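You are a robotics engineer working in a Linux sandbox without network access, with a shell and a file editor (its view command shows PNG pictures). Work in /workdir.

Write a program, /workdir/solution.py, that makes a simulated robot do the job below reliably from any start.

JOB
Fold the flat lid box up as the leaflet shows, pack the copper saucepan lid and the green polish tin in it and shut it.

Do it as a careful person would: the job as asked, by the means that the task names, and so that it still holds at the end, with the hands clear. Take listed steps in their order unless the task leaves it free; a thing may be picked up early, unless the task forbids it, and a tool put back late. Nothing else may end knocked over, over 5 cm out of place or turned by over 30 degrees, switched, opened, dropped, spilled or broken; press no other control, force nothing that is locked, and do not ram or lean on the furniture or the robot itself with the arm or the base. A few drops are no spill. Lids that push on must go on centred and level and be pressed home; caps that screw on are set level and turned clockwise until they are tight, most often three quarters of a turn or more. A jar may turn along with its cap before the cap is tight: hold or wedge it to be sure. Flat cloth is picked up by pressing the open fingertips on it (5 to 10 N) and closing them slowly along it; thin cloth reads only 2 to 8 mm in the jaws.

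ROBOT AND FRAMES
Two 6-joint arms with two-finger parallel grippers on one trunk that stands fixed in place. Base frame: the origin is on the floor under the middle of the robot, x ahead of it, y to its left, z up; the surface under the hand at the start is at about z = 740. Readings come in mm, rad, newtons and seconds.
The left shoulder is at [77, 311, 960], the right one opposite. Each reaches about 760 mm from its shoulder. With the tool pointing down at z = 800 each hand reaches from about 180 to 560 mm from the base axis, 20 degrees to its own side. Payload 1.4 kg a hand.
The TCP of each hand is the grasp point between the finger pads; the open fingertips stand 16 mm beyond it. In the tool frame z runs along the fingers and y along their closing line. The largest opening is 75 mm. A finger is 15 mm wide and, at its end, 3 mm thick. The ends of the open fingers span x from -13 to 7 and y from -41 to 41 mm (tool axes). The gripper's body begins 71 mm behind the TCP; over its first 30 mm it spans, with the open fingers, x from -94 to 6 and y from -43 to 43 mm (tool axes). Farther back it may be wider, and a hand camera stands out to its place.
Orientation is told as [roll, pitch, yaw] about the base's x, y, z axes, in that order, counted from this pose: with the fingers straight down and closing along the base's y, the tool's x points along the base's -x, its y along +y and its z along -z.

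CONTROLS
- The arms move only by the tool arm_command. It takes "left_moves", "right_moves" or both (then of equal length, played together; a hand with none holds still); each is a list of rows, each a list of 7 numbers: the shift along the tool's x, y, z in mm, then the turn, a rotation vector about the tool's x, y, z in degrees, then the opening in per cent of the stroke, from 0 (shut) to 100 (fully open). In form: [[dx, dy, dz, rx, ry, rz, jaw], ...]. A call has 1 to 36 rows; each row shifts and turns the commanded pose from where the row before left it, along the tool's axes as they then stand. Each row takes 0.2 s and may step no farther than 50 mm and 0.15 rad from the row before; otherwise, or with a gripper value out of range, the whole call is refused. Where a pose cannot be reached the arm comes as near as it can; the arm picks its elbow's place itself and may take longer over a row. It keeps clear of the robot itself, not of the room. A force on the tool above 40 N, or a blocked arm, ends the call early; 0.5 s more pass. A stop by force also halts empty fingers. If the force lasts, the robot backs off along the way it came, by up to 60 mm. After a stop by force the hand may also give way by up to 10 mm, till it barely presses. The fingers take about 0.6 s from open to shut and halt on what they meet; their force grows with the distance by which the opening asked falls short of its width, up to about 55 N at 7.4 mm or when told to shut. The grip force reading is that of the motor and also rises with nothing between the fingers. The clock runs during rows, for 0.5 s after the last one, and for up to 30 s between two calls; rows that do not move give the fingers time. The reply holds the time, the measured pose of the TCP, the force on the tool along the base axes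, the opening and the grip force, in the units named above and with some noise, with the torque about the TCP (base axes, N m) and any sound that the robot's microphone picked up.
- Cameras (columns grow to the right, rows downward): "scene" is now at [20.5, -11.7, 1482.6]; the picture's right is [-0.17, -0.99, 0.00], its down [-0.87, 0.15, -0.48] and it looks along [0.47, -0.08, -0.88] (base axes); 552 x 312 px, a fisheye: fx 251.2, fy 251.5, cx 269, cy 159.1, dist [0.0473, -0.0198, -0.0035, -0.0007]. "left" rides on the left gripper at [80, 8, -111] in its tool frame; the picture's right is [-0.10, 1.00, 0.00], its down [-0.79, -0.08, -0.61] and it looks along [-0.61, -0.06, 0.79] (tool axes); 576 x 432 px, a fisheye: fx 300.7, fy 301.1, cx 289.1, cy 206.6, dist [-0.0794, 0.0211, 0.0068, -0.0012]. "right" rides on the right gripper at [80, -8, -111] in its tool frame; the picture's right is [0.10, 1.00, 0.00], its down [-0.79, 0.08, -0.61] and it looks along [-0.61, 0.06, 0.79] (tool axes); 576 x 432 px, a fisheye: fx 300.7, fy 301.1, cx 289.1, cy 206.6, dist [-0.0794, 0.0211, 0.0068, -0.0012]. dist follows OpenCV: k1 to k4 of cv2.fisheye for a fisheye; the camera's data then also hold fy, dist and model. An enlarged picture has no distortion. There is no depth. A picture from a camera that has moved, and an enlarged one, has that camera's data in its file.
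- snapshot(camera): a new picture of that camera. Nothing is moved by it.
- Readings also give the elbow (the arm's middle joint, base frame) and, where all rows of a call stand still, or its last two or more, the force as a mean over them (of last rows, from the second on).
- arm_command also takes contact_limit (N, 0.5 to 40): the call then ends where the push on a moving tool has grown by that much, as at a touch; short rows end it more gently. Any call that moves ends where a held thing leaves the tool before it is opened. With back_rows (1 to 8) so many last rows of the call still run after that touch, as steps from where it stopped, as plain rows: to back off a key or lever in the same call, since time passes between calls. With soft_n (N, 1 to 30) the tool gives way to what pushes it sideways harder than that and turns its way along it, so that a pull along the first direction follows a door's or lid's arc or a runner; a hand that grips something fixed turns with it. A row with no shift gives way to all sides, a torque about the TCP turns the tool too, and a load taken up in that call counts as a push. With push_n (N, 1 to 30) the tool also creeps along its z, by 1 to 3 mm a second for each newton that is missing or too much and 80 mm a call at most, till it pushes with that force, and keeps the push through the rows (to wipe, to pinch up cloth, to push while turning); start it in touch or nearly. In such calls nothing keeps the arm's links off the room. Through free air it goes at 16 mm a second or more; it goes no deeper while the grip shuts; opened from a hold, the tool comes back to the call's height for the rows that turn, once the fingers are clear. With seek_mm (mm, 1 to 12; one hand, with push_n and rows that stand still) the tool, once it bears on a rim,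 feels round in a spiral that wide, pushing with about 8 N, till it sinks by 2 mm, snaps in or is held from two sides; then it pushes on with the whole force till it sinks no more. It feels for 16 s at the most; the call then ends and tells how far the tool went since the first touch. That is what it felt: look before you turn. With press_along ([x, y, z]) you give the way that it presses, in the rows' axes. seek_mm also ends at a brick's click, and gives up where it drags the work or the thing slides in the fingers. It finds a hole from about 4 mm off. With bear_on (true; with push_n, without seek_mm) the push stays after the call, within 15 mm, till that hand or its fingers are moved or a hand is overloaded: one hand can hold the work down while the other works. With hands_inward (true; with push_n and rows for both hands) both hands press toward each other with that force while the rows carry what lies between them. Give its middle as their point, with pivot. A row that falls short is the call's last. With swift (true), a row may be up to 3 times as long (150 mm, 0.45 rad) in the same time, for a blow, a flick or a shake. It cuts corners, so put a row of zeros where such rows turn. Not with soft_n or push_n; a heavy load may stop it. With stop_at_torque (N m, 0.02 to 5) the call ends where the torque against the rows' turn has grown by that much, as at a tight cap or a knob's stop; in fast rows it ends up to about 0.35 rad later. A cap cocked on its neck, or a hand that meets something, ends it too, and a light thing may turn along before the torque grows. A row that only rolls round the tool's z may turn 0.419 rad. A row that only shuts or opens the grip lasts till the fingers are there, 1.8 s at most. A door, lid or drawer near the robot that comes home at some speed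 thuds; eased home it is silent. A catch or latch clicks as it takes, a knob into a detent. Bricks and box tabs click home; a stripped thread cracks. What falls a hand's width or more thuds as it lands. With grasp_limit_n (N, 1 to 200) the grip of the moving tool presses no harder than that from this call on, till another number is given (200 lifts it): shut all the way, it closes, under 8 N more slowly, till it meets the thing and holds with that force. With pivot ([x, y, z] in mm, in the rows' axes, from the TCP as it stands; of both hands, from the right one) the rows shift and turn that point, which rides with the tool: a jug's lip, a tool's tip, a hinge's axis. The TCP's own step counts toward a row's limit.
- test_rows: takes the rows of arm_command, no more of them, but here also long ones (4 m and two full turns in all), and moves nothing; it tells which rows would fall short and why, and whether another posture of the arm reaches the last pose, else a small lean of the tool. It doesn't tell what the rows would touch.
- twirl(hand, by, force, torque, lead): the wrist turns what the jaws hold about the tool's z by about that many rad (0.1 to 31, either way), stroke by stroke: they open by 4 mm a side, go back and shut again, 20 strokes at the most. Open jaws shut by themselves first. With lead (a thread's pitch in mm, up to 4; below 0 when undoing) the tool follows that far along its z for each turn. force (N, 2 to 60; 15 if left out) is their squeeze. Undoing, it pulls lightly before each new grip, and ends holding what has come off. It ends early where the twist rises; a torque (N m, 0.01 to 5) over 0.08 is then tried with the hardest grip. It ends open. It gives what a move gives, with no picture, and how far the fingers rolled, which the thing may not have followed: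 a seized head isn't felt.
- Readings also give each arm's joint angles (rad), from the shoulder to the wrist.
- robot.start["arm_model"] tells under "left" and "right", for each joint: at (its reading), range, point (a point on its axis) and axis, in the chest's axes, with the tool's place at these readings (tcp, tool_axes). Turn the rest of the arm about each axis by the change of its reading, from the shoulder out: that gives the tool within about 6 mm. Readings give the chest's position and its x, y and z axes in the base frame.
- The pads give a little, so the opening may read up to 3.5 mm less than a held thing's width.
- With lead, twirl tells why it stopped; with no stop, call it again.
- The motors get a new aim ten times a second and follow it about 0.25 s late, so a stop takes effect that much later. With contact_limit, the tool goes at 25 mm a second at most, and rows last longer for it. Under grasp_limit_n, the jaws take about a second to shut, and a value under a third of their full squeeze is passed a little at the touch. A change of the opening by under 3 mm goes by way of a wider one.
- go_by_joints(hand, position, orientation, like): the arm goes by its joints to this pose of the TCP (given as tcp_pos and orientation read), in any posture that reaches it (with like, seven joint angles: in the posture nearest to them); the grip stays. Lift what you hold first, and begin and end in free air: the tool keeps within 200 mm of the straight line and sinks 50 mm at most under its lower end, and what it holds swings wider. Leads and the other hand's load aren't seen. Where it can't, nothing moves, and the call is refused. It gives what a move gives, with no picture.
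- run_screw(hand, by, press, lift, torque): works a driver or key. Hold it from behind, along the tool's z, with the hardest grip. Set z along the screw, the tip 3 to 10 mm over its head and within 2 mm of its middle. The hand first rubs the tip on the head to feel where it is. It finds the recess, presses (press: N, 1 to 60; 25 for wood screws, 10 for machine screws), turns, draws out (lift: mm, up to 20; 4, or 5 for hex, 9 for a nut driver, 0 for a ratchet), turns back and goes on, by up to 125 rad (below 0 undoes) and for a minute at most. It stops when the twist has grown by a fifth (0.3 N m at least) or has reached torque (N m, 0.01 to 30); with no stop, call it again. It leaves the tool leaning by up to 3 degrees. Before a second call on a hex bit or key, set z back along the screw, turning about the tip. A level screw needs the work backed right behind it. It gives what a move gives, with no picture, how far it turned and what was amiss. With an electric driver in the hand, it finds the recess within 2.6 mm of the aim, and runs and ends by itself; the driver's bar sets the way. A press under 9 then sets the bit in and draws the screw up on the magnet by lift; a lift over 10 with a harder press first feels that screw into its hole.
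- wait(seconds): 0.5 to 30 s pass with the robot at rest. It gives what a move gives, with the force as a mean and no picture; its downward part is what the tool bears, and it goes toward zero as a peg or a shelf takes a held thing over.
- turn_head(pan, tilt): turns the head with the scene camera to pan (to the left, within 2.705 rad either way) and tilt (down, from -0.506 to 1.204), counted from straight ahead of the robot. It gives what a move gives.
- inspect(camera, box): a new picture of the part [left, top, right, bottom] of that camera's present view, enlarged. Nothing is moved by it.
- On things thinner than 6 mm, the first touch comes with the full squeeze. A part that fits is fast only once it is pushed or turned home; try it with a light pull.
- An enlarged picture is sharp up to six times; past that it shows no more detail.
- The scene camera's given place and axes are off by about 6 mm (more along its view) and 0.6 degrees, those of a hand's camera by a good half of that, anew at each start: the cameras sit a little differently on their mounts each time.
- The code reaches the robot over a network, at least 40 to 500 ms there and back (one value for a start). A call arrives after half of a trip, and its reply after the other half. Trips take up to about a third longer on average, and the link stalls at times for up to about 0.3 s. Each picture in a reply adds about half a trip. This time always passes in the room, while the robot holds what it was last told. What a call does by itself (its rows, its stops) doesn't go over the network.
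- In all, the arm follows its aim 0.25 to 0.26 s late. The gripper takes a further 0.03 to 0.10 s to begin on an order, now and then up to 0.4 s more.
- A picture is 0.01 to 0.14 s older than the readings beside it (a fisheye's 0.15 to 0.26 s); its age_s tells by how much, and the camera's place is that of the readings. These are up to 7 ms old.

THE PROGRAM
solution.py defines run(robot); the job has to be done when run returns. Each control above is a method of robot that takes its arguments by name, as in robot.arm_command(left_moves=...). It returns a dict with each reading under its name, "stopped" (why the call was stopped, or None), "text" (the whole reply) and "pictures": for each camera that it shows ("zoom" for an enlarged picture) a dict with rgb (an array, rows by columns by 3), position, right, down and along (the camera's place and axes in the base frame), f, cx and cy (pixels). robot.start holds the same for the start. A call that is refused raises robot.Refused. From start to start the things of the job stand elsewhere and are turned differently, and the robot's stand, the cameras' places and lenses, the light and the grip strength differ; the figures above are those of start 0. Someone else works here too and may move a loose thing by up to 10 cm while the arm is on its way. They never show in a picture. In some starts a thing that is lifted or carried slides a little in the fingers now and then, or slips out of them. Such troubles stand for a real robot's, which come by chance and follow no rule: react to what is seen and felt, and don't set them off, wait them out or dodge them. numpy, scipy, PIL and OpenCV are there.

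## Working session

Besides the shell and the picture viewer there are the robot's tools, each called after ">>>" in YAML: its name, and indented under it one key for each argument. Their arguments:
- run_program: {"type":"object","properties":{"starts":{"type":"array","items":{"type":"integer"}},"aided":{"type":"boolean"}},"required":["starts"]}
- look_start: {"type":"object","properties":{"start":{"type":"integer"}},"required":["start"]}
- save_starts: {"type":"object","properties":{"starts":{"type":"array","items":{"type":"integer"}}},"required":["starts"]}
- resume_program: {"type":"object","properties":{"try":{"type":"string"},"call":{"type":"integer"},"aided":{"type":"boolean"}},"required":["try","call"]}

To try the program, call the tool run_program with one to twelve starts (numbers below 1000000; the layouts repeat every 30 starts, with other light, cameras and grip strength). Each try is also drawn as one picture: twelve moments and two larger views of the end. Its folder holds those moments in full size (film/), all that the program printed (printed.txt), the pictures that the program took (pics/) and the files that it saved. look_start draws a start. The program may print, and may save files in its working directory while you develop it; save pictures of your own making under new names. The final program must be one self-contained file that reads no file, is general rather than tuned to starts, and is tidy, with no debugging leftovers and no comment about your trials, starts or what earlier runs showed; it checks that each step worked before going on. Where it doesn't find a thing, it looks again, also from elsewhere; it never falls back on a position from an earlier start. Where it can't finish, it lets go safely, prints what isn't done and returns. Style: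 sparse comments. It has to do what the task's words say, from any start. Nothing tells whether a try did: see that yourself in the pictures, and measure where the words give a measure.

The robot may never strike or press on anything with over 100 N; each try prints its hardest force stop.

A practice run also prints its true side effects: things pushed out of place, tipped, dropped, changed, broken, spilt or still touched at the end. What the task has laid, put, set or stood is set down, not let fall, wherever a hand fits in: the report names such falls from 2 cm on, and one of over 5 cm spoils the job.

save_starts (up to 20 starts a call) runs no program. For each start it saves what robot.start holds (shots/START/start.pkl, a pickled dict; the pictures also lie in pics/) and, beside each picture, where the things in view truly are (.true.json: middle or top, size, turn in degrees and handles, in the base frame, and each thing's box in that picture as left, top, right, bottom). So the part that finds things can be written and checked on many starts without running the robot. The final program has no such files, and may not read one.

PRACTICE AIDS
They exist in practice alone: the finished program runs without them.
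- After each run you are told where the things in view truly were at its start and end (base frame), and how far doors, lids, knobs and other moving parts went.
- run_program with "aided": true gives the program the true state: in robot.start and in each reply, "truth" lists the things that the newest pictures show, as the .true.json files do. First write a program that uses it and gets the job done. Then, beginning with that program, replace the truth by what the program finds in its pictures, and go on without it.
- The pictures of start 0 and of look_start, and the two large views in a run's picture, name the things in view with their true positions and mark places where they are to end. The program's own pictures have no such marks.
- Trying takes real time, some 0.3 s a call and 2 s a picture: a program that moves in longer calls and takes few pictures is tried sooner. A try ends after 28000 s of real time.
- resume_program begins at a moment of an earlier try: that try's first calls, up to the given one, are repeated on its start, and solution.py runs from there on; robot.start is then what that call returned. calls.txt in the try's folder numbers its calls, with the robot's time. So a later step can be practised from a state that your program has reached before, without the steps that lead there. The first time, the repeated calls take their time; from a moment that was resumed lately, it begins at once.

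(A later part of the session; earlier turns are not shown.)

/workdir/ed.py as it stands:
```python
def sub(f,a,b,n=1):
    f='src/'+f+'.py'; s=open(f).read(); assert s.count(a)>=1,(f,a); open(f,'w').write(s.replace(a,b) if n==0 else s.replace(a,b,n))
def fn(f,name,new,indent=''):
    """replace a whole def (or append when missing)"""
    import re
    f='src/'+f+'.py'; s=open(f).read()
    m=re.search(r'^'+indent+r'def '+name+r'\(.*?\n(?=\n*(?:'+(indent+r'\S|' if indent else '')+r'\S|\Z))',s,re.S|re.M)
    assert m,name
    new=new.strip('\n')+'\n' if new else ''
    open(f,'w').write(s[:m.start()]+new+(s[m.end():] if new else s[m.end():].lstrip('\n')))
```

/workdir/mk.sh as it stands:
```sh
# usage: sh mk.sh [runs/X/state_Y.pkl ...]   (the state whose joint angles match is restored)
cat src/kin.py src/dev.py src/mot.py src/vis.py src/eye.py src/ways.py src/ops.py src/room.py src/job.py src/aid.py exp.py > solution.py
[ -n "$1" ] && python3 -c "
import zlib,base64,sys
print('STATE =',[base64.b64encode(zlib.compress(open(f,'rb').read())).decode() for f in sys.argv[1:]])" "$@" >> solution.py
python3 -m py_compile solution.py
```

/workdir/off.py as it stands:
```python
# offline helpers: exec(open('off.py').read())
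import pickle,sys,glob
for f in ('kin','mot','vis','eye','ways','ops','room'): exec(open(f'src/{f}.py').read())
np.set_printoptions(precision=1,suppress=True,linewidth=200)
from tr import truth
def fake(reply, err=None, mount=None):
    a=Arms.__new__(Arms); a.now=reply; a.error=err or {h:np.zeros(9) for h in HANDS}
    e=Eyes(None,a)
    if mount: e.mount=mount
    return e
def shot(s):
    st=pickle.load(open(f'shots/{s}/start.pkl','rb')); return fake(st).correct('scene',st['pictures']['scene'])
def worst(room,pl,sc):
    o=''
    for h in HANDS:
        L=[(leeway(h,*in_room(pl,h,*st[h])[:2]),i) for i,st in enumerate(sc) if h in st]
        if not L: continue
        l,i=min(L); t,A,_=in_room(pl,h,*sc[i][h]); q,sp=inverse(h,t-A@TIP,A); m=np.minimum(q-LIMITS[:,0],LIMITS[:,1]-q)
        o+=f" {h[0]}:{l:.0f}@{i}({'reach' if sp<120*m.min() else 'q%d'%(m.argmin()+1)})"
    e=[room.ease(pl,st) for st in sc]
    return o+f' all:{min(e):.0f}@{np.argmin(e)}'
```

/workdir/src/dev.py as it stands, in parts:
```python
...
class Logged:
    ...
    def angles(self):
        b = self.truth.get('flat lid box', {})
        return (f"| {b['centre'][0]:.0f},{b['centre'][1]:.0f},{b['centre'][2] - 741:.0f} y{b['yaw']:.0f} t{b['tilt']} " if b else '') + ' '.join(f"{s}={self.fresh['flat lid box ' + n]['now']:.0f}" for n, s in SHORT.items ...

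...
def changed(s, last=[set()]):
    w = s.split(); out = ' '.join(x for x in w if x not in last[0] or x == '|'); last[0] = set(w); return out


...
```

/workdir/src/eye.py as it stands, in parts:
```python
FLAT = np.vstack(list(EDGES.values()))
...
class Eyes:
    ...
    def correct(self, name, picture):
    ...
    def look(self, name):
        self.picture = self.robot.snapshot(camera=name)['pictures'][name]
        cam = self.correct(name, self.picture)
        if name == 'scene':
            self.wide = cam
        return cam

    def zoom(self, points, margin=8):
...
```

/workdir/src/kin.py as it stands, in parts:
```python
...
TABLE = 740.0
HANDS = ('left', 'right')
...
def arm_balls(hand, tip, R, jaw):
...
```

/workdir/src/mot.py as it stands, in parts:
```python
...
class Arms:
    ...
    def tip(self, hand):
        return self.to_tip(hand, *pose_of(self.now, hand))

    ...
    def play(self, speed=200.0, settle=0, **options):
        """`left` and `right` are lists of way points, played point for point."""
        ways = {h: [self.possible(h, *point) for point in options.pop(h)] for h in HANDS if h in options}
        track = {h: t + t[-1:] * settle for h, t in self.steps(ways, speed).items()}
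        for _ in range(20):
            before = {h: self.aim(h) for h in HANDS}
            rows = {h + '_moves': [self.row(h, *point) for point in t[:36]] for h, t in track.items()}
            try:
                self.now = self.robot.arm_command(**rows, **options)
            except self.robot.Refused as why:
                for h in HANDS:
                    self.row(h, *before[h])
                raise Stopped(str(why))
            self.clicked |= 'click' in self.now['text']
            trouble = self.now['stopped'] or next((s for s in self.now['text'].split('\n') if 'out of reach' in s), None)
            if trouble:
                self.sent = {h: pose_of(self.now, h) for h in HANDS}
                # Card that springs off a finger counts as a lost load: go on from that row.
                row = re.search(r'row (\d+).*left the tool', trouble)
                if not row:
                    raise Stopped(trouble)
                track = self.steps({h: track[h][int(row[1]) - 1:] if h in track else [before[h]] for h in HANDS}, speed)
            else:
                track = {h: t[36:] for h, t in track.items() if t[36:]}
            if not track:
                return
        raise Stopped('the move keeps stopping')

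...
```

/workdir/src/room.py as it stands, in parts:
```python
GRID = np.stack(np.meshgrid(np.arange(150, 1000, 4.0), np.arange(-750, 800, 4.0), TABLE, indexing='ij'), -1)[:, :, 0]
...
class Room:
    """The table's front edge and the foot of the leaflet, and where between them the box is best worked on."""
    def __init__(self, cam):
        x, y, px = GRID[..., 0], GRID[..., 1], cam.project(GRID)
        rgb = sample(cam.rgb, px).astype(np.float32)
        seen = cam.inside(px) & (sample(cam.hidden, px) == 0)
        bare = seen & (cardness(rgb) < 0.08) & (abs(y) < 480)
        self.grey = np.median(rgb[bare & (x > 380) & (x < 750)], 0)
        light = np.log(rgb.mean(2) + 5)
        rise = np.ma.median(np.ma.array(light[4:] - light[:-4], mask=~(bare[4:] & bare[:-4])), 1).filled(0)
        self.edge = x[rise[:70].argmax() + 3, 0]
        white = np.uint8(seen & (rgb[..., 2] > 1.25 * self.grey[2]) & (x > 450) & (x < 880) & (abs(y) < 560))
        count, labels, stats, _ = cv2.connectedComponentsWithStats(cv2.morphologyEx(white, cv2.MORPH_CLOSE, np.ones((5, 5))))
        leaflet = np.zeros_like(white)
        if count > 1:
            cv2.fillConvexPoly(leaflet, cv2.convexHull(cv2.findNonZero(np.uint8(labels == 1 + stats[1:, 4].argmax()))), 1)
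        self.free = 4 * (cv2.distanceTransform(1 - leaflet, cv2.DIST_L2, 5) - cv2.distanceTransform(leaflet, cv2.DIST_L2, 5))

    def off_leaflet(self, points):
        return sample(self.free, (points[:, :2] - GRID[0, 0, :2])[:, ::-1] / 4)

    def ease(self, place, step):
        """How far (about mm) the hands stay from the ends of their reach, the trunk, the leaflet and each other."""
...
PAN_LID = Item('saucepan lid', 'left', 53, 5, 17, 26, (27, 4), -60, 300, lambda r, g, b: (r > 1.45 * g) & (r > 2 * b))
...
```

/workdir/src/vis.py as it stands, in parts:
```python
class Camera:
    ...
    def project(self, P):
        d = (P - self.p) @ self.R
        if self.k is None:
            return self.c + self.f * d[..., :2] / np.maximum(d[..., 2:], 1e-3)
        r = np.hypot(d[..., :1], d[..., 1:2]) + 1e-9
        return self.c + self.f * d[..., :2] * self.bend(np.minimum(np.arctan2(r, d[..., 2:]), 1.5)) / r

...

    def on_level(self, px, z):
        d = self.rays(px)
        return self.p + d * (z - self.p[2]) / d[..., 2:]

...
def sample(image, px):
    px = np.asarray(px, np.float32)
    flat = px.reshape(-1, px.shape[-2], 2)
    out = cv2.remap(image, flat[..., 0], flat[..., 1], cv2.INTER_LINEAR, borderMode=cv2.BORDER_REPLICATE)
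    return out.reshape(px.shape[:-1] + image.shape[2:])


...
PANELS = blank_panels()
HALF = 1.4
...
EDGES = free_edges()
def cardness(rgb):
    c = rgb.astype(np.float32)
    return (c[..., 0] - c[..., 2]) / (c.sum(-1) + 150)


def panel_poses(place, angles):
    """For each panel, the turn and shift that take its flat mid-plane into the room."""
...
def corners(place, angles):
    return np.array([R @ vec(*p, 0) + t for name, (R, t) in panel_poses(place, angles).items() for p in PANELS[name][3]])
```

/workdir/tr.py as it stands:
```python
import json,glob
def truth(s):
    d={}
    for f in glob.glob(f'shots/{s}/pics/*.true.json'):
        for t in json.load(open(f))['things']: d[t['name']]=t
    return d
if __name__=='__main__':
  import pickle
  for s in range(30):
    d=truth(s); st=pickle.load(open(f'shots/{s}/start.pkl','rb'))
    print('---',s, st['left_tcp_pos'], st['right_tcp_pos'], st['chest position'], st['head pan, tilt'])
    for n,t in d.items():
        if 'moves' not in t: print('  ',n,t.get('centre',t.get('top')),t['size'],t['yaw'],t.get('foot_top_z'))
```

View /workdir/pics/a.png

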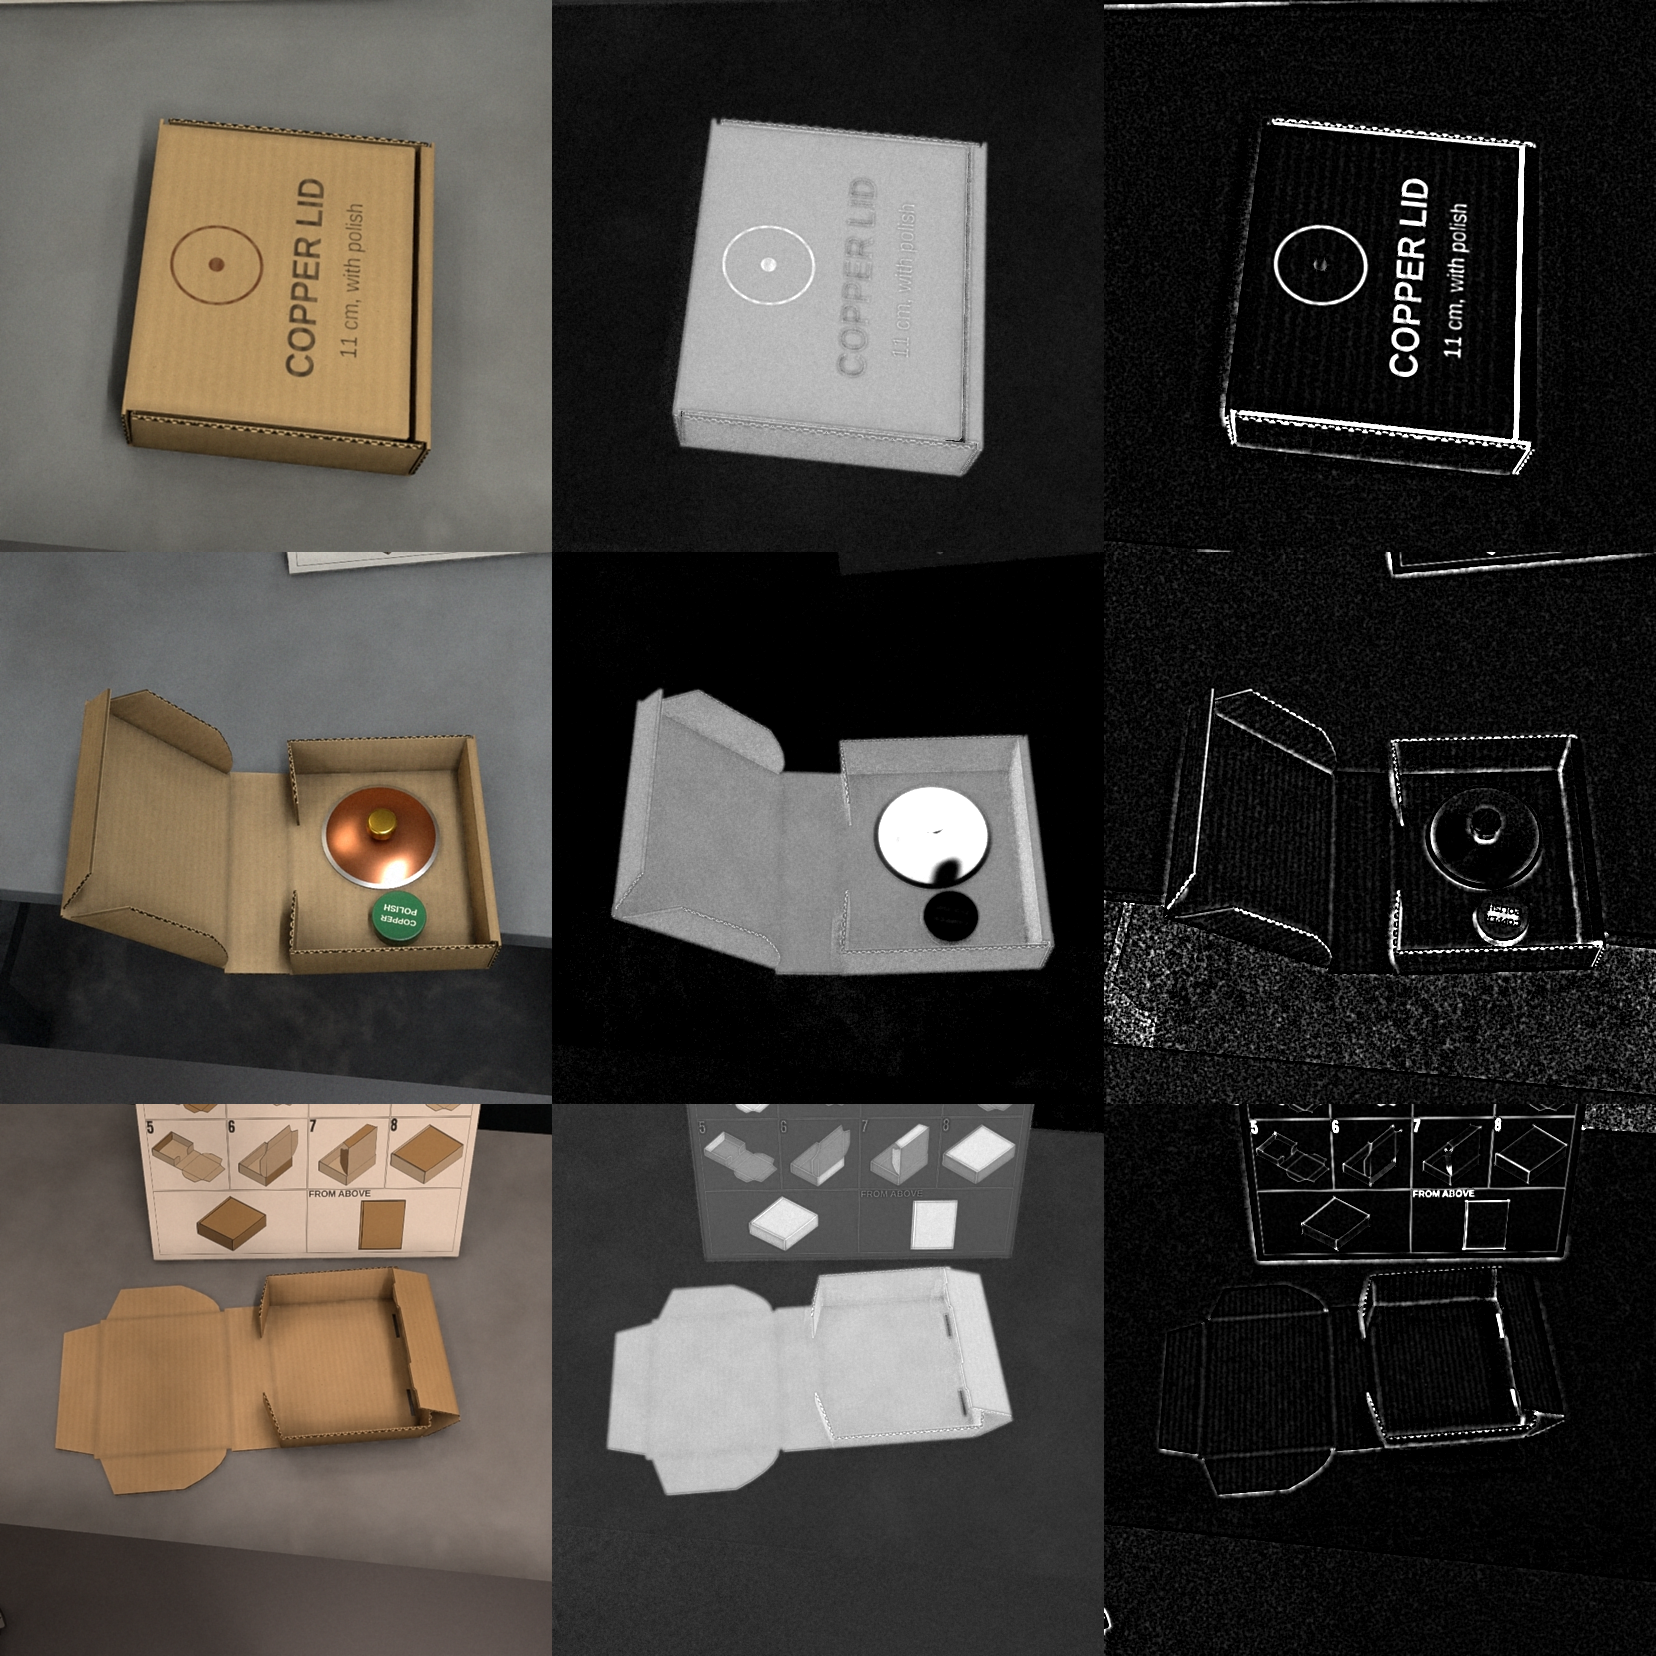

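```bash
cd /workdir && cat > src/fit.py <<'E'


SLOT = {name: 3 + i for i, name in enumerate(PANELS)}
FACES = [(i, np.array([(*p, w) for p in panel[3]])) for i, panel in enumerate(PANELS.values()) for w in (-HALF, HALF)]
RIM_PANEL = np.concatenate([np.full(len(EDGES[name]), i) for i, name in enumerate(PANELS)])
CHAINS = {'front': ('top', 'inner'), 'back': ('lid',)}


def panel_map():
    owner = np.full((720, 720), -1, np.int32)
    for i, panel in enumerate(PANELS.values()):
        cv2.fillPoly(owner, [np.int32(np.round(panel[3])) + 360], i)
    return owner


OWNER = panel_map()


class Sighting:
    """Fits the box's place and crease angles to a picture, by the card's silhouette and its dark cut edges."""

    def __init__(self, cam, room):
        self.cam = cam
        rgb = cam.rgb * np.float32(room.grey.mean() / room.grey)
        level = cardness(cv2.GaussianBlur(rgb, (0, 0), 0.7))
        card = np.clip(4 * level / np.median(level[level > 0.06]) - 2, -1, 1)
        below = cam.on_level(np.stack(np.meshgrid(*map(np.arange, card.shape[::-1])), -1), TABLE)
        doubtful = (room.drawn_on(below) | PAN_LID.colour(*np.moveaxis(rgb, 2, 0))) & (card > 0)
        self.card = card * ~doubtful * (cam.hidden == 0)
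        light = cv2.GaussianBlur(np.log(rgb[..., :2].mean(2) + 20), (0, 0), 0.6)
        dark = cv2.morphologyEx(light, cv2.MORPH_BLACKHAT, cv2.getStructuringElement(cv2.MORPH_ELLIPSE, (7, 7)))
        self.cuts = (np.tanh(cv2.GaussianBlur(dark, (0, 0), 1.1) / 0.18) - 0.25) * (cam.hidden == 0)
        self.scale = cam.f[0] / 800

    def silhouette(self, x):
        R, t = map(np.array, zip(*panel_poses(x[:3], dict(zip(PANELS, x[3:]))).values()))
        px = np.int32(16 * self.cam.project(np.vstack([face @ R[i].T + t[i] for i, face in FACES])) + 0.5)
        mask = np.zeros(self.card.shape, np.uint8)
        for _, face in FACES:
            cv2.fillPoly(mask, [px[:len(face)]], 1, shift=4)
            px = px[len(face):]
        return mask, R, t

    def score(self, x):
        mask, R, t = self.silhouette(x)
        points, out = (np.einsum('nij,nj->ni', R[RIM_PANEL], part) for part in (FLAT[:, :3], FLAT[:, 3:]))
        points += t[RIM_PANEL]
        to_eye = self.cam.p - points
        to_eye /= np.linalg.norm(to_eye, axis=1, keepdims=True)
        start, way = (points - t[:, None]) @ R, to_eye @ R
        ahead = -start[..., 2] / (way[..., 2] + 1e-9)
        hit = np.clip(start[..., :2] + ahead[..., None] * way[..., :2] + 360.5, 0, 719).astype(int)
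        covered = ((ahead > 2) & (OWNER[hit[..., 1], hit[..., 0]] == np.arange(len(R))[:, None])).any(0)
        facing = np.maximum((out * to_eye).sum(1), 0) * ~covered
        area = cv2.mean(self.card, mask)[0] * cv2.countNonZero(mask) / self.scale ** 2
        return area + 30 * facing @ sample(self.cuts, self.cam.project(points))

    def misfit(self, x):
        """The area in square millimetres where the model and the card clearly disagree."""
        mask = self.silhouette(x)[0]
        wrong = np.where(mask, self.card < -0.5, self.card > 0.5) & (cv2.morphologyEx(mask, cv2.MORPH_GRADIENT, np.ones((21, 21))) > 0)
        return cv2.countNonZero(cv2.morphologyEx(np.uint8(wrong), cv2.MORPH_OPEN, np.ones((3, 3)))) / self.scale ** 2

    def fit(self, start, loose):
        """`loose` names the creases that may have changed."""
        def merit(x):
            return self.score(x) - 0.3 * abs(x - start).sum() - 50 * np.maximum(-x[3:], 0).sum()

        def climb(x, ways, steps):
            best = merit(x)
            for step in steps:
                for way in ways:
                    for move in (step * way, -step * way):
                        while (better := merit(x + move)) > best:
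                            x, best = x + move, better
            return x

        def choices(x, name):
            followers = [SLOT[n] for n in CHAINS.get(name, ())]
            for angle in range(0, 91, 10) if followers else range(0, 121, 3):
                for further in range(0, 97, 12 // len(followers)) if followers else [0]:
                    y = x.copy()
                    y[SLOT[name]], y[followers] = angle, further
                    yield y
            yield x

        one = np.eye(len(start))
        ways = [one[0], one[1], 0.4 * one[2]] + [(1.5 - (name in ('back', 'lid'))) * one[SLOT[name]] for name in loose]
        ways += [k * (one[SLOT[a]] - one[SLOT[b]]) for a, b, k in (('front', 'top', 1), ('top', 'inner', 8), ('back', 'lid', 1), ('lid', 'flap', 0.5))
                 if a in loose and b in loose]
        x = start
        for steps in ((6, 3, 1.5), (2, 1, 1, 0.5, 0.5)):
            for name in loose:
                if name not in sum(CHAINS.values(), ()):
                    x = max(choices(x, name), key=merit)
            x = climb(x, ways, steps)
        return x
E
python3 - <<'E'
from ed import *
sub('room',"""cv2.distanceTransform(leaflet, cv2.DIST_L2, 5))
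""","""cv2.distanceTransform(leaflet, cv2.DIST_L2, 5))
        self.drawings = cv2.dilate(np.uint8(cardness(rgb * self.grey.mean() / self.grey) > 0.04) * leaflet, np.ones((3, 3)))

    def drawn_on(self, points):
        return sample(self.drawings, (points[..., 1::-1] - GRID[0, 0, 1::-1]) / 4) > 0
""")
E
sed -i 's/src\/room.py /src\/room.py src\/fit.py /' mk.sh; sed -i "s/'ops','room')/'ops','room','fit')/" off.py
cat > ev.py <<'E'
# python3 ev.py tag data/x.pkl ... : evaluates the fit; writes ev_TAG.pkl
exec(open('off.py').read())
import time,os
cv2.setNumThreads(1)
S=['side+','side-']; FE=['front ear+','front ear-']; BE=['back ear+','back ear-']; FW=['front','top','inner']; L=['back','lid']; W=['wing+','wing-']
LOOSE={'left_eye':[], 'right_eye':[], 'sides':S,'front_ears':S+FE,'back_ears':S+BE,'front_wall':FW+S+FE,'inner_wall':FW+S+FE,'tabs':FW+S+FE,'back_ears_again':BE,'lid':L+['flap'],'wing+':L+W+['flap'],'wing-':L+W+['flap'],'flap':L+W+['flap'],'saucepan_lid':L,'polish_tin':L,'shut':L+W+['flap']}
def load(f):
    D=pickle.load(open(f,'rb')); D['room']=Room(fake(D['now'],None,D['mount']).correct('scene',D['wide'])); return D
def view(D,o): return Sighting(fake(o['now'],o['err'],o['mount']).correct('scene',o['pic']),D['room'])
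def xs(o): return np.r_[o['place0'],[o['angles0'][k] for k in PANELS]], np.r_[o['place'],[o['angles'].get(k,0) for k in PANELS]]
def draw(v,x,col,img=None):
    img=cv2.resize(v.cam.rgb,None,fx=2,fy=2,interpolation=cv2.INTER_CUBIC) if img is None else img
    for n,(R,t) in panel_poses(x[:3],dict(zip(PANELS,x[3:]))).items():
        cv2.polylines(img,[np.int32(16*(2*v.cam.project(np.array([(*p,0) for p in PANELS[n][3]])@R.T+t)+0.5))],True,col,1,cv2.LINE_AA,4)
    return img
if __name__=='__main__':
  out=[]
  for f in sys.argv[2:]:
    D=load(f)
    for i,o in enumerate(D['obs']):
        if os.environ.get('M') and not o['mark']: continue
        loose=LOOSE[o['mark'].rstrip('0123456789')] if o['mark'] else []
        x0,xt=xs(o); 
        if not o['mark'] and abs(x0-xt)[3:].max()>2.5: loose=S if xt[SLOT['front']]<80 else L
        t=time.time(); v=view(D,o); x=v.fit(x0,loose); t=time.time()-t
        out.append(dict(f=f,i=i,n=o['n'],mark=o['mark'],loose=loose,x=x,xt=xt,x0=x0,t=t,misfit=v.misfit(x),gain=v.score(x)-v.score(xt),fresh=o['fresh']))
  pickle.dump(out,open(f'data/ev_{sys.argv[1]}.pk','wb'))
E
cat > evs.py <<'E'
exec(open('off.py').read())
R=sum((pickle.load(open(f,'rb')) for f in sorted(glob.glob('data/ev_*.pk'))),[])
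lim=float(sys.argv[1]) if sys.argv[1:] else 6
P=np.array([(r['x']-r['xt'])[:3] for r in R]); np.set_printoptions(precision=2)
print(len(R),'place mean',P.mean(0),'p50/95',np.percentile(abs(P),[50,95],0).ravel(),'time',round(np.mean([r['t'] for r in R]),1),round(max(r['t'] for r in R),1),'misfit',np.percentile([r['misfit'] for r in R],[50,90,97,100]).round())
def val(x,k): return x[SLOT['top']]+x[SLOT['inner']] if k=='inner' else x[SLOT['back']]+x[SLOT['lid']] if k=='lid' else x[SLOT[k]]
for k in PANELS:
    e=np.array([val(r['x'],k)-val(r['xt'],k) for r in R if k in r['loose'] and r['mark']])
    if len(e): print(f'{k}:{np.median(e):.1f}/{np.percentile(abs(e),90):.1f}',end=' ')
print()
for r in R:
    d=r['x']-r['xt']; bad=[f"{k}{'' if k in r['fresh'] else '?'} {val(r['x'],k):.0f}/{val(r['xt'],k):.0f}" for k in r['loose'] if k!='top' and abs(val(r['x'],k)-val(r['xt'],k))>lim and not ('front ear' in k and r['xt'][SLOT['front']]>80)]
    if bad or np.hypot(*d[:2])>lim/2 or r['misfit']>lim*100: print(r['f'][5:-4],r['i'],r['mark'],d[:3].round(1),' '.join(bad),f"mis {r['misfit']:.0f} gain {r['gain']:.0f}")
E
export OMP_NUM_THREADS=1; time (python3 ev.py a data/057_start43.pkl & python3 ev.py b data/057_start39.pkl; wait); python3 evs.py
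```

```text
125 place mean [1.2  0.73 0.07] p50/95 [1.   0.5  0.4  5.5  2.5  1.52] time 0.2 0.7 misfit [    0.   508. 10499. 12250.]
front:1.9/2.9 top:-0.9/18.2 inner:-37.1/73.2 back:-1.8/5.2 lid:0.1/8.2 flap:-1.9/42.7 side+:0.8/4.8 front ear+:0.6/25.2 back ear+:-1.1/2.5 wing+:0.7/17.3 side-:-1.0/8.9 front ear-:12.8/32.8 back ear-:-0.9/2.5 wing-:0.8/42.4 
057_start43 0 None [ 7.5 -1.  -2.4]  mis 11454 gain 1206
057_start43 1 left_eye0 [ 5.5  0.  -1.8]  mis 10499 gain 1113
057_start43 2 None [ 3.   0.5 -0.6]  mis 8548 gain 987
057_start43 3 right_eye0 [ 5.5  0.  -1.8]  mis 10499 gain 1108
057_start43 4 None [13.   0.  -3.8]  mis 10281 gain 4279
057_start43 5 None [ 9.5  0.5 -3. ] side+ -1/11 side- 34/0 mis 10768 gain 4503
057_start43 6 sides0 [ 5.5  0.5 -1. ] side-? 36/0 mis 9984 gain 3810
057_start43 7 None [12.5 -0.5 -3. ]  mis 12250 gain 2249
057_start43 12 None [-3.  -0.5 -0.2] side- 14/6 mis 390 gain -61
057_start43 13 sides2 [-3.5 -1.  -0.4] side-? 16/7 mis 524 gain -367
057_start43 15 None [-3.  -1.5 -0.8] side- 17/10 mis 320 gain 69
057_start43 19 sides4 [-4.  -0.5 -0.4] side+? 72/78 side-? 26/16 mis 794 gain -964
057_start43 21 sides5 [2.5 1.5 0. ] side-? 70/77 mis 83 gain 960
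057_start43 31 front_wall0 [ 0.   1.  -0.4] front ear-? 112/76 mis 0 gain 1100
057_start43 33 None [ 0.5  0.5 -0.3] side-? 69/77 mis 0 gain 893
057_start43 35 inner_wall0 [1.5 1.  0. ] inner? 108/179 mis 0 gain 787
057_start43 45 None [0.  4.  0.1]  mis 76 gain 171
057_start43 47 wing+0 [1. 1. 0.] flap 0/-8 mis 101 gain 5555
057_start43 49 None [ 1.5  3.  -0.1]  mis 0 gain 1620
057_start43 50 None [ 2.5  2.  -0.2]  mis 0 gain 2047
057_start43 55 flap0 [1.5 0.5 0.2] back? 0/8 lid? 66/53 wing+? 116/90 wing- 48/90 flap? 14/78 mis 1928 gain -2363
057_start43 67 None [2.  3.  0.4]  mis 0 gain 645
057_start43 68 shut0 [1.  2.  0.2] flap? 53/88 mis 28 gain 376
057_start39 5 None [-6.  -4.  -1.6] side+ 10/0 side- 21/6 mis 638 gain -843
057_start39 22 front_wall0 [0.5 0.  0.2] side-? 66/73 front ear-? 106/76 mis 0 gain 1010
057_start39 26 inner_wall0 [1.5 0.  1. ] inner? 105/179 mis 0 gain 1187
057_start39 36 wing+0 [0. 1. 0.] flap -2/-9 mis 56 gain 198
057_start39 44 flap0 [1.  1.  0.2] lid? 56/50 wing+? 103/89 wing-? 47/90 flap? 40/78 mis 894 gain -1215
057_start39 54 None [0.  7.  0.6] back 92/85 mis 253 gain -1
057_start39 55 shut0 [0.5 4.  1. ] lid? 190/180 flap? 45/88 mis 342 gain -64
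real	0m13.064s
user	0m22.593s
sys	0m0.482s
```

```bash
cd /workdir; cat > evv.py <<'E'
# python3 evv.py 057_start43:55 ... -> pics/a.png (red truth, cyan fit)
import sys; args=sys.argv[1:]
__name__='x'; exec(open('ev.py').read())
R=sum((pickle.load(open(f,'rb')) for f in glob.glob('data/ev_*.pk')),[]); T=[]
for a in args:
    n,i=a.split(':'); D=load(f'data/{n}.pkl'); o=D['obs'][int(i)]; v=view(D,o); r=[r for r in R if r['f'][5:-4]==n and r['i']==int(i)][0]
    im=draw(v,r['x'],(0,255,255),draw(v,r['xt'],(255,0,0)))
    m=cv2.resize(np.uint8(v.card>0)+2*np.uint8(v.card==0),None,fx=2,fy=2,interpolation=cv2.INTER_NEAREST); im[cv2.morphologyEx(m,cv2.MORPH_GRADIENT,np.ones((2,2)))>0]=(255,255,0)
    px=2*v.cam.project(corners(r['xt'][:3],dict(zip(PANELS,r['xt'][3:])))); c=int(np.clip((px[:,1].min()+px[:,1].max())/2,370,734)); T.append(cv2.resize(im[c-370:c+370],None,fx=0.72,fy=0.72,interpolation=cv2.INTER_AREA))
if len(T)%2: T.append(T[0]*0)
cv2.imwrite('pics/a.png',np.vstack([np.hstack(T[i:i+2]) for i in range(0,len(T),2)])[...,::-1])
E
python3 evv.py 057_start43:0 057_start43:47 057_start43:55 057_start43:19
```

```text
(no output)
```

View /workdir/pics/a.png

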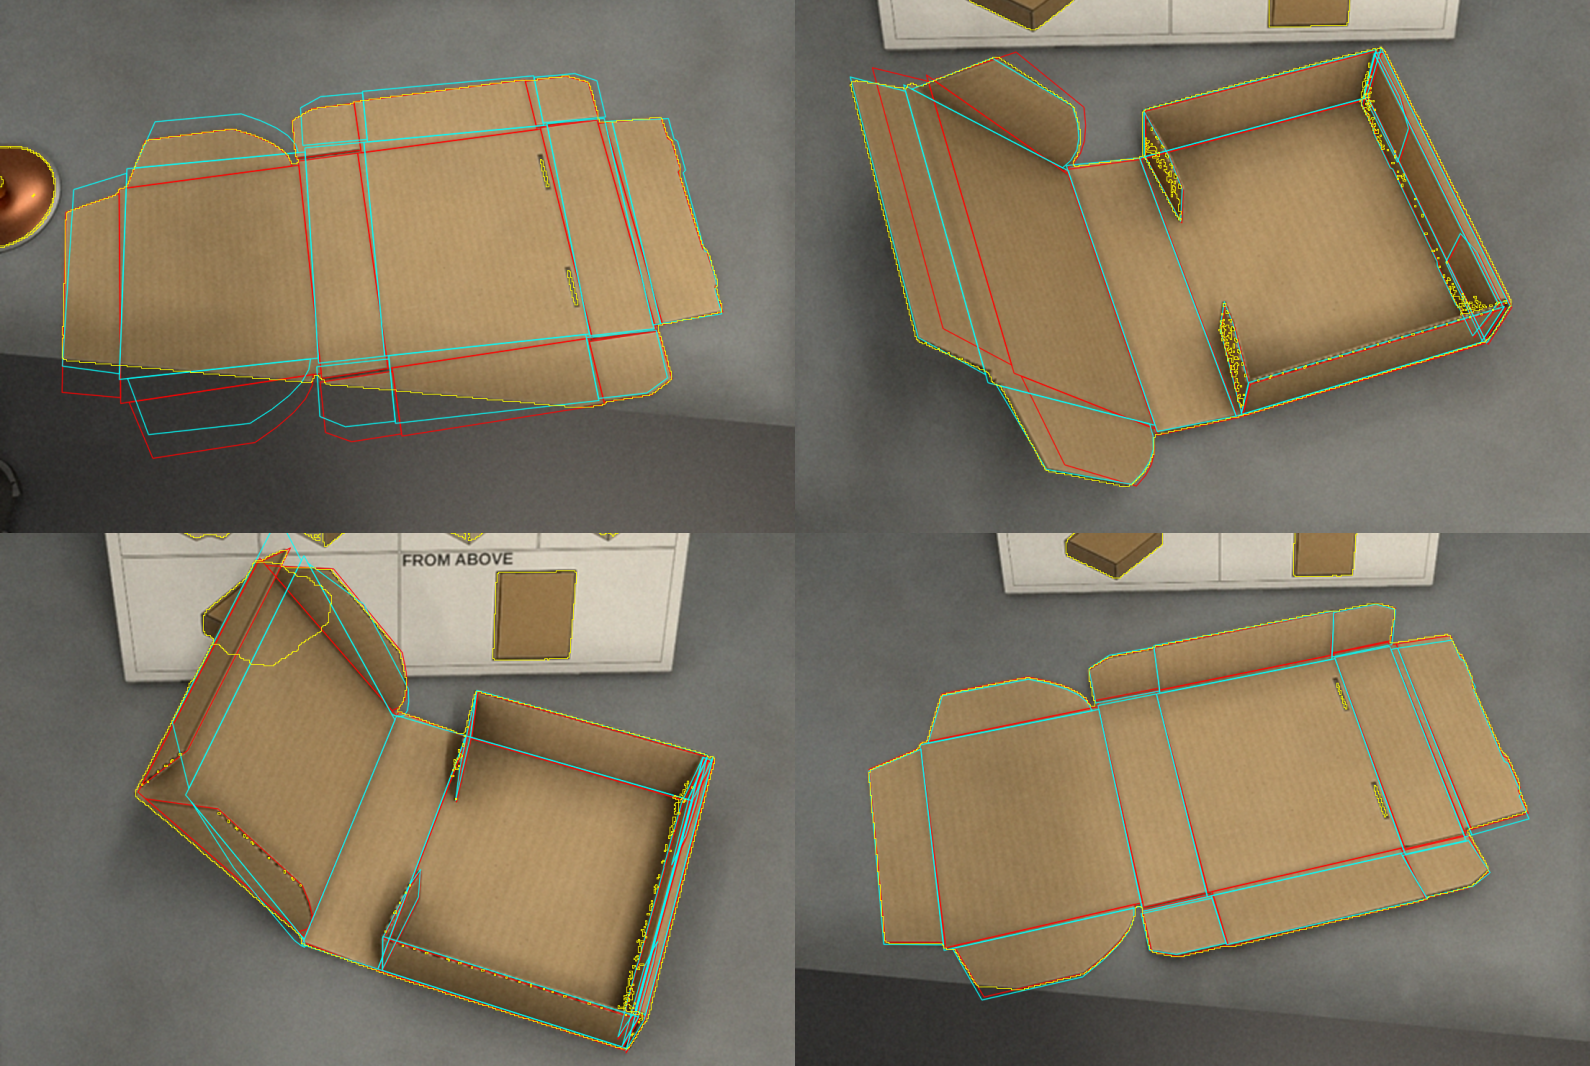

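```bash
cd /workdir && python3 - <<'E'
from ed import *
sub('eye',"""        for h in HANDS:
            balls = arm_balls(h, *self.arms.tip(h)""","""        if name == 'scene':
            cam.hidden[cam.on_level(cam.pixels(), 893)[..., 0] < 150] = 255
        for h in HANDS:
            balls = arm_balls(h, *self.arms.tip(h)""")
sub('vis',"""    def on_level(self""","""    def pixels(self):
        return np.stack(np.meshgrid(*map(np.arange, self.rgb.shape[1::-1])), -1)

    def on_level(self""")
sub('fit',"""        card = np.clip(4 * level / np.median(level[level > 0.06]) - 2, -1, 1)
        below = cam.on_level(np.stack(np.meshgrid(*map(np.arange, card.shape[::-1])), -1), TABLE)
        doubtful = (room.drawn_on(below) | PAN_LID.colour(*np.moveaxis(rgb, 2, 0))) & (card > 0)
        self.card = card * ~doubtful * (cam.hidden == 0)
""","""        level /= np.median(np.r_[level[level > 0.06], 0.13])
        doubtful = (level > 1.55) | (level > 0.5) & room.drawn_on(cam.on_level(cam.pixels(), TABLE))
        self.card = np.clip(4 * level - 2, -1, 1) * ~doubtful * (cam.hidden == 0)
""")
fn('fit','fit','''    def fit(self, start, aims):
        """Place and angles, as one vector; `aims` holds the creases that may have changed, with their likely angles."""
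        def merit(x):
            return self.score(x) - 0.3 * abs(x - start).sum() - 50 * np.maximum(LOWEST - x[3:], 0).sum()

        def choices(x, name):
            followers = [SLOT[n] for n in CHAINS.get(name, ())]
            for angle in range(0, 91, 10) if followers else range(0, 121, 3):
                for further in range(0, 97, 12 // len(followers)) if followers else [0]:
                    y = x.copy()
                    y[SLOT[name]], y[followers] = angle, further
                    yield y
            yield x

        def improve(x, width, rounds):
            for name in aims:
                if name not in sum(CHAINS.values(), ()):
                    x = max(choices(x, name), key=merit)
            return evolve(merit, x, width * ways, rounds)

        loose = [SLOT[name] for name in aims]
        ways = np.eye(len(start))[:, [0, 1, 2] + loose] * ([1, 1, 0.4] + [SPREAD.get(name, 2) for name in aims])
        hoped = start.copy()
        hoped[loose] = list(aims.values())
        seeds = [start, evolve(merit, hoped, 6 * ways[:, :3], 8)] if aims else [start]
        return improve(max((improve(x, 3, 14) for x in seeds), key=merit), 1.2, 12 + 3 * len(aims))
''','    ')
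sub('fit',"""class Sighting:""",'''def evolve(merit, x, ways, rounds):
    """Climb by an evolution strategy that learns the shape of the peak; the columns of `ways` are its first steps."""
    rng, n = np.random.default_rng(0), ways.shape[1]
    weights = np.log(7.5 / np.arange(1, 8))
    weights /= weights.sum()
    for _ in range(rounds):
        steps = np.kron([[1], [-1]], rng.standard_normal((11, n)))
        best = steps[np.argsort([-merit(x + ways @ step) for step in steps])[:7]]
        x = x + ways @ (weights @ best)
        ways = 0.98 * ways @ np.linalg.cholesky(0.7 * np.eye(n) + 0.3 * (best.T * weights) @ best)
    return x


class Sighting:''')
sub('fit',"""'back': ('lid',)}
""","""'back': ('lid',)}
SPREAD = {'back': 0.7, 'lid': 0.8, 'front': 1, 'top': 4, 'inner': 4}
LOWEST = np.array([-20 * (name in ('flap', 'top', 'inner')) for name in PANELS])
""")
s=open('ev.py').read()
s=s.replace("t=time.time(); v=view(D,o); x=v.fit(x0,loose)","t=time.time(); v=view(D,o); x=v.fit(x0,{k:AIM.get((o['mark'] or '').rstrip('0123456789'),{}).get(k,x0[SLOT[k]]) for k in loose})")
s=s.replace("def load(f)","WALL=dict.fromkeys(FW+S+FE,90); AIM={'front_wall':WALL,'inner_wall':WALL,'tabs':WALL,'lid':dict(back=15,lid=45),'wing+':{'wing+':89},'wing-':{'wing-':89},'flap':dict(back=7,lid=47,flap=78),'shut':dict(back=88,lid=92,flap=88)}\ndef load(f)")
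open('ev.py','w').write(s)
E
cat > evall.sh <<'E'
export OMP_NUM_THREADS=1 OPENBLAS_NUM_THREADS=1; rm -f data/ev_*.pk
F=$(ls ${1:-data/*.pkl}); python3 ev.py a $(echo "$F" | sed -n '1~2p') & python3 ev.py b $(echo "$F" | sed -n '2~2p'); wait
E
time sh evall.sh; python3 evs.py 7 | cut -c1-170
```

```text
548 place mean [0.98 0.34 0.11] p50/95 [0.9  0.56 0.27 2.26 1.56 0.86] time 0.9 2.4 misfit [   0.  136.  486. 1780.]
front:0.1/7.8 top:0.2/24.7 inner:1.5/64.7 back:-0.5/1.9 lid:0.1/3.6 flap:-0.4/14.0 side+:1.3/2.6 front ear+:-0.1/25.3 back ear+:-0.9/2.4 wing+:2.0/3.2 side-:-0.9/5.5 fron
054_start13 0 None [0.1 0.1 0.2]  mis 787 gain 35
054_start13 1 left_eye0 [0.2 0.2 0.1]  mis 801 gain 18
054_start13 2 None [0.2 0.1 0.1]  mis 791 gain 55
054_start13 3 right_eye0 [-0.1  0.2  0.2]  mis 807 gain -13
054_start13 4 None [0.4 0.3 0.2]  mis 1045 gain 162
054_start13 5 sides0 [0.7 0.9 0.4]  mis 749 gain 584
054_start13 6 None [0.5 1.  0.4]  mis 961 gain 440
054_start13 26 front_wall0 [1.6 1.1 0. ] inner 17/3 mis 0 gain 831
054_start13 28 inner_wall0 [ 1.4  0.8 -0. ] inner? 112/105 side-? 68/79 front ear+? 98/80 front ear-? 113/78 mis 0 gain 1077
054_start13 36 inner_wall3 [1.1 0.2 0.1] side-? 67/79 front ear-? 82/74 mis 0 gain 306
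054_start2 20 front_wall0 [2.5 0.1 0.2] front 31/41 inner 22/5 mis 0 gain 831
054_start2 22 inner_wall0 [ 1.3 -1.1 -0.3] inner 112/179 mis 0 gain 1204
054_start2 24 tabs0 [ 1.4 -1.  -0.3] inner 116/178 mis 0 gain 1362
054_start2 27 tabs1 [ 0.6 -1.1 -0.1] inner 114/179 mis 0 gain 821
054_start2 30 tabs2 [ 1.5 -0.9  0.1] inner 113/179 mis 0 gain 815
054_start2 33 tabs3 [ 1.1 -0.8 -0. ] inner 147/179 mis 0 gain 679
054_start21 17 front_wall0 [ 1.5 -0.4 -0.4] inner 13/3 mis 0 gain 1210
054_start21 19 inner_wall0 [1.4 0.6 0.1] inner? 137/179 mis 0 gain 747
054_start21 21 tabs0 [ 1.7  0.  -0. ] inner? 132/179 mis 0 gain 994
054_start21 24 tabs1 [1.9 0.3 0.1] inner? 160/179 mis 0 gain 658
054_start21 37 None [ 2.2 -6.4 -0.9]  mis 1780 gain -1404
054_start21 51 shut0 [ 0.1  3.8 -0.5] flap? 59/88 mis 260 gain 160
057_start33 25 None [1.3 1.2 0.5]  mis 750 gain 827
057_start33 30 front_wall0 [ 2.7 -0.5 -0. ] front? 33/41 inner? 19/5 mis 39 gain 1216
057_start43 29 None [0.9 1.1 0.3] side-? 69/77 mis 0 gain 681
057_start43 31 front_wall0 [3.  1.7 0.3] front? 31/42 inner 23/6 mis 18 gain 1250
057_start43 33 None [ 0.6  0.8 -0.2] side-? 69/77 mis 0 gain 953
057_start43 35 inner_wall0 [ 1.1  1.9 -0. ] inner? 112/179 mis 0 gain 887
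057_start43 45 None [-0.2  3.6  0. ]  mis 141 gain 87
057_start43 68 shut0 [ 0.6  1.3 -0. ] flap? 76/88 mis 8 gain 430
057_start50 11 sides2 [1.2 1.2 0.8] side-? 65/74 mis 0 gain 1363
057_start50 24 front_wall0 [4.3 0.4 1.4] front? 30/45 inner 28/4 side-? 64/73 front ear- 107/75 mis 83 gain 858
057_start50 28 inner_wall0 [2.4 1.  0.9] inner 102/86 side-? 75/85 front ear- 108/77 mis 106 gain 2547
058_start48 3 front_wall0 [ 2.3 -0.7  0.6] front? 23/35 inner 70/46 mis 225 gain 1013
058_start48 7 front_wall1 [ 2.5 -1.3  0.6] front? 25/37 inner 69/45 front ear-? 89/77 mis 207 gain 862
058_start48 11 front_wall2 [ 3.3 -1.1  0.5] front? 29/37 inner 63/45 front ear-? 87/77 mis 101 gain 1730
060_start48 3 front_wall0 [ 2.7 -1.1  0.5] side-? 67/76 front ear-? 87/77 mis 0 gain 910
060_start48 7 front_wall1 [ 2.1 -0.9  0.6] front ear-? 87/77 mis 0 gain 849
062_start48 3 front_wall0 [ 1.9  0.  -0.4] inner? 131/179 mis 0 gain 1233
062_start48 5 front_wall1 [ 1.9 -0.3 -0.2] inner? 170/179 mis 0 gain 1491
054_start15 32 inner_wall0 [ 1.8 -0.8  0. ] inner 119/179 mis 0 gain 794
054_start15 34 tabs0 [ 1.7 -0.9 -0.1] inner 143/179 mis 0 gain 942
054_start15 37 tabs1 [ 2.3 -0.4  0.1] inner 140/179 mis 0 gain 1021
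054_start15 40 tabs2 [ 2.3 -0.4  0.1] inner 127/179 mis 0 gain 1048
054_start15 43 tabs3 [ 2.  -0.4  0. ] inner 114/179 mis 0 gain 923
054_start20 22 front_wall0 [2.3 0.9 0.6] inner 10/3 side-? 65/74 front ear-? 101/77 mis 0 gain 1401
054_start20 24 inner_wall0 [3.4 0.2 1.3] front 58/51 inner -5/97 side- 61/77 front ear+ 51/79 front ear- 20/77 mis 0 gain 2823
054_start20 26 inner_wall1 [1.1 0.3 0.5] inner 172/82 side- 63/77 mis 56 gain 340
054_start20 28 inner_wall2 [2.2 0.8 0.5] side- 63/77 mis 0 gain 511
057_start39 22 front_wall0 [2.4 0.3 0.8] inner 14/4 mis 0 gain 1339
057_start39 26 inner_wall0 [1.2 0.5 0.9] inner? 117/179 mis 0 gain 1296
057_start39 55 shut0 [0.7 1.1 1. ] flap? 72/88 mis 101 gain -1
057_start48 6 sides0 [2.  0.2 0.6] side-? 64/76 mis 0 gain 1196
057_start48 23 front_wall0 [ 2.5 -0.2  0.6] inner? 12/3 front ear-? 88/76 mis 25 gain 1337
057_start48 27 inner_wall0 [ 2.  -1.2 -0. ] front ear-? 90/77 mis 0 gain 1081
059_start13 3 front_wall0 [ 1.6  0.  -0. ] side-? 68/79 front ear+? 99/80 front ear-? 110/82 mis 0 gain 904
059_start13 9 front_wall2 [ 1.4 -0.3 -0.2] front ear- 114/95 mis 0 gain 890
061_start13 3 front_wall0 [1.1 0.6 0.7] inner? 125/179 mis 0 gain 769
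061_start13 5 front_wall1 [1.6 0.  0.7] inner? 121/179 mis 0 gain 554
real	4m49.551s
user	8m32.446s
sys	0m2.154s
```

```bash
cd /workdir && sed -i 's/^    px=2\*v.cam.project(corners.*$/    px=2*v.cam.project(vec(*r["xt"][:2],TABLE+30)+turn(Z,r["xt"][2])@vec(0,float(os.environ.get("V",-40)),0)); cx,cy=np.clip(px,270,834).astype(int); T.append(im[cy-270:cy+270,cx-270:cx+270]); T.append(cv2.resize(v.cam.rgb,None,fx=2,fy=2,interpolation=cv2.INTER_CUBIC)[cy-270:cy+270,cx-270:cx+270])/; s/^cv2.imwrite.*/cv2.imwrite("pics\/a.png",np.vstack([np.hstack(T[0::2]),np.hstack(T[1::2])])[...,::-1])/' evv.py && python3 evv.py 054_start20:24 057_start50:24 057_start48:6; python3 - <<'E'
import pickle,glob
R=sum((pickle.load(open(f,'rb')) for f in sorted(glob.glob('/workdir/data/ev_*.pk'))),[])
for k,i in (('+',10),('-',14)):
    print(k,sorted({(round(r['xt'][i]),round(r['x'][i])) for r in R if (r['mark'] or '').startswith('sides') and abs(r['xt'][i]-r['x0'][i])>3}))
E
```

```text
+ [(10, 8), (15, 13), (78, 79), (79, 80), (79, 81), (80, 79), (80, 80), (80, 81)]
- [(11, 15), (14, 16), (16, 16), (16, 17), (19, 20), (20, 21), (74, 65), (75, 73), (75, 75), (76, 64), (76, 75), (77, 72), (77, 77), (78, 73), (78, 78), (79, 78), (81, 80)]
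```

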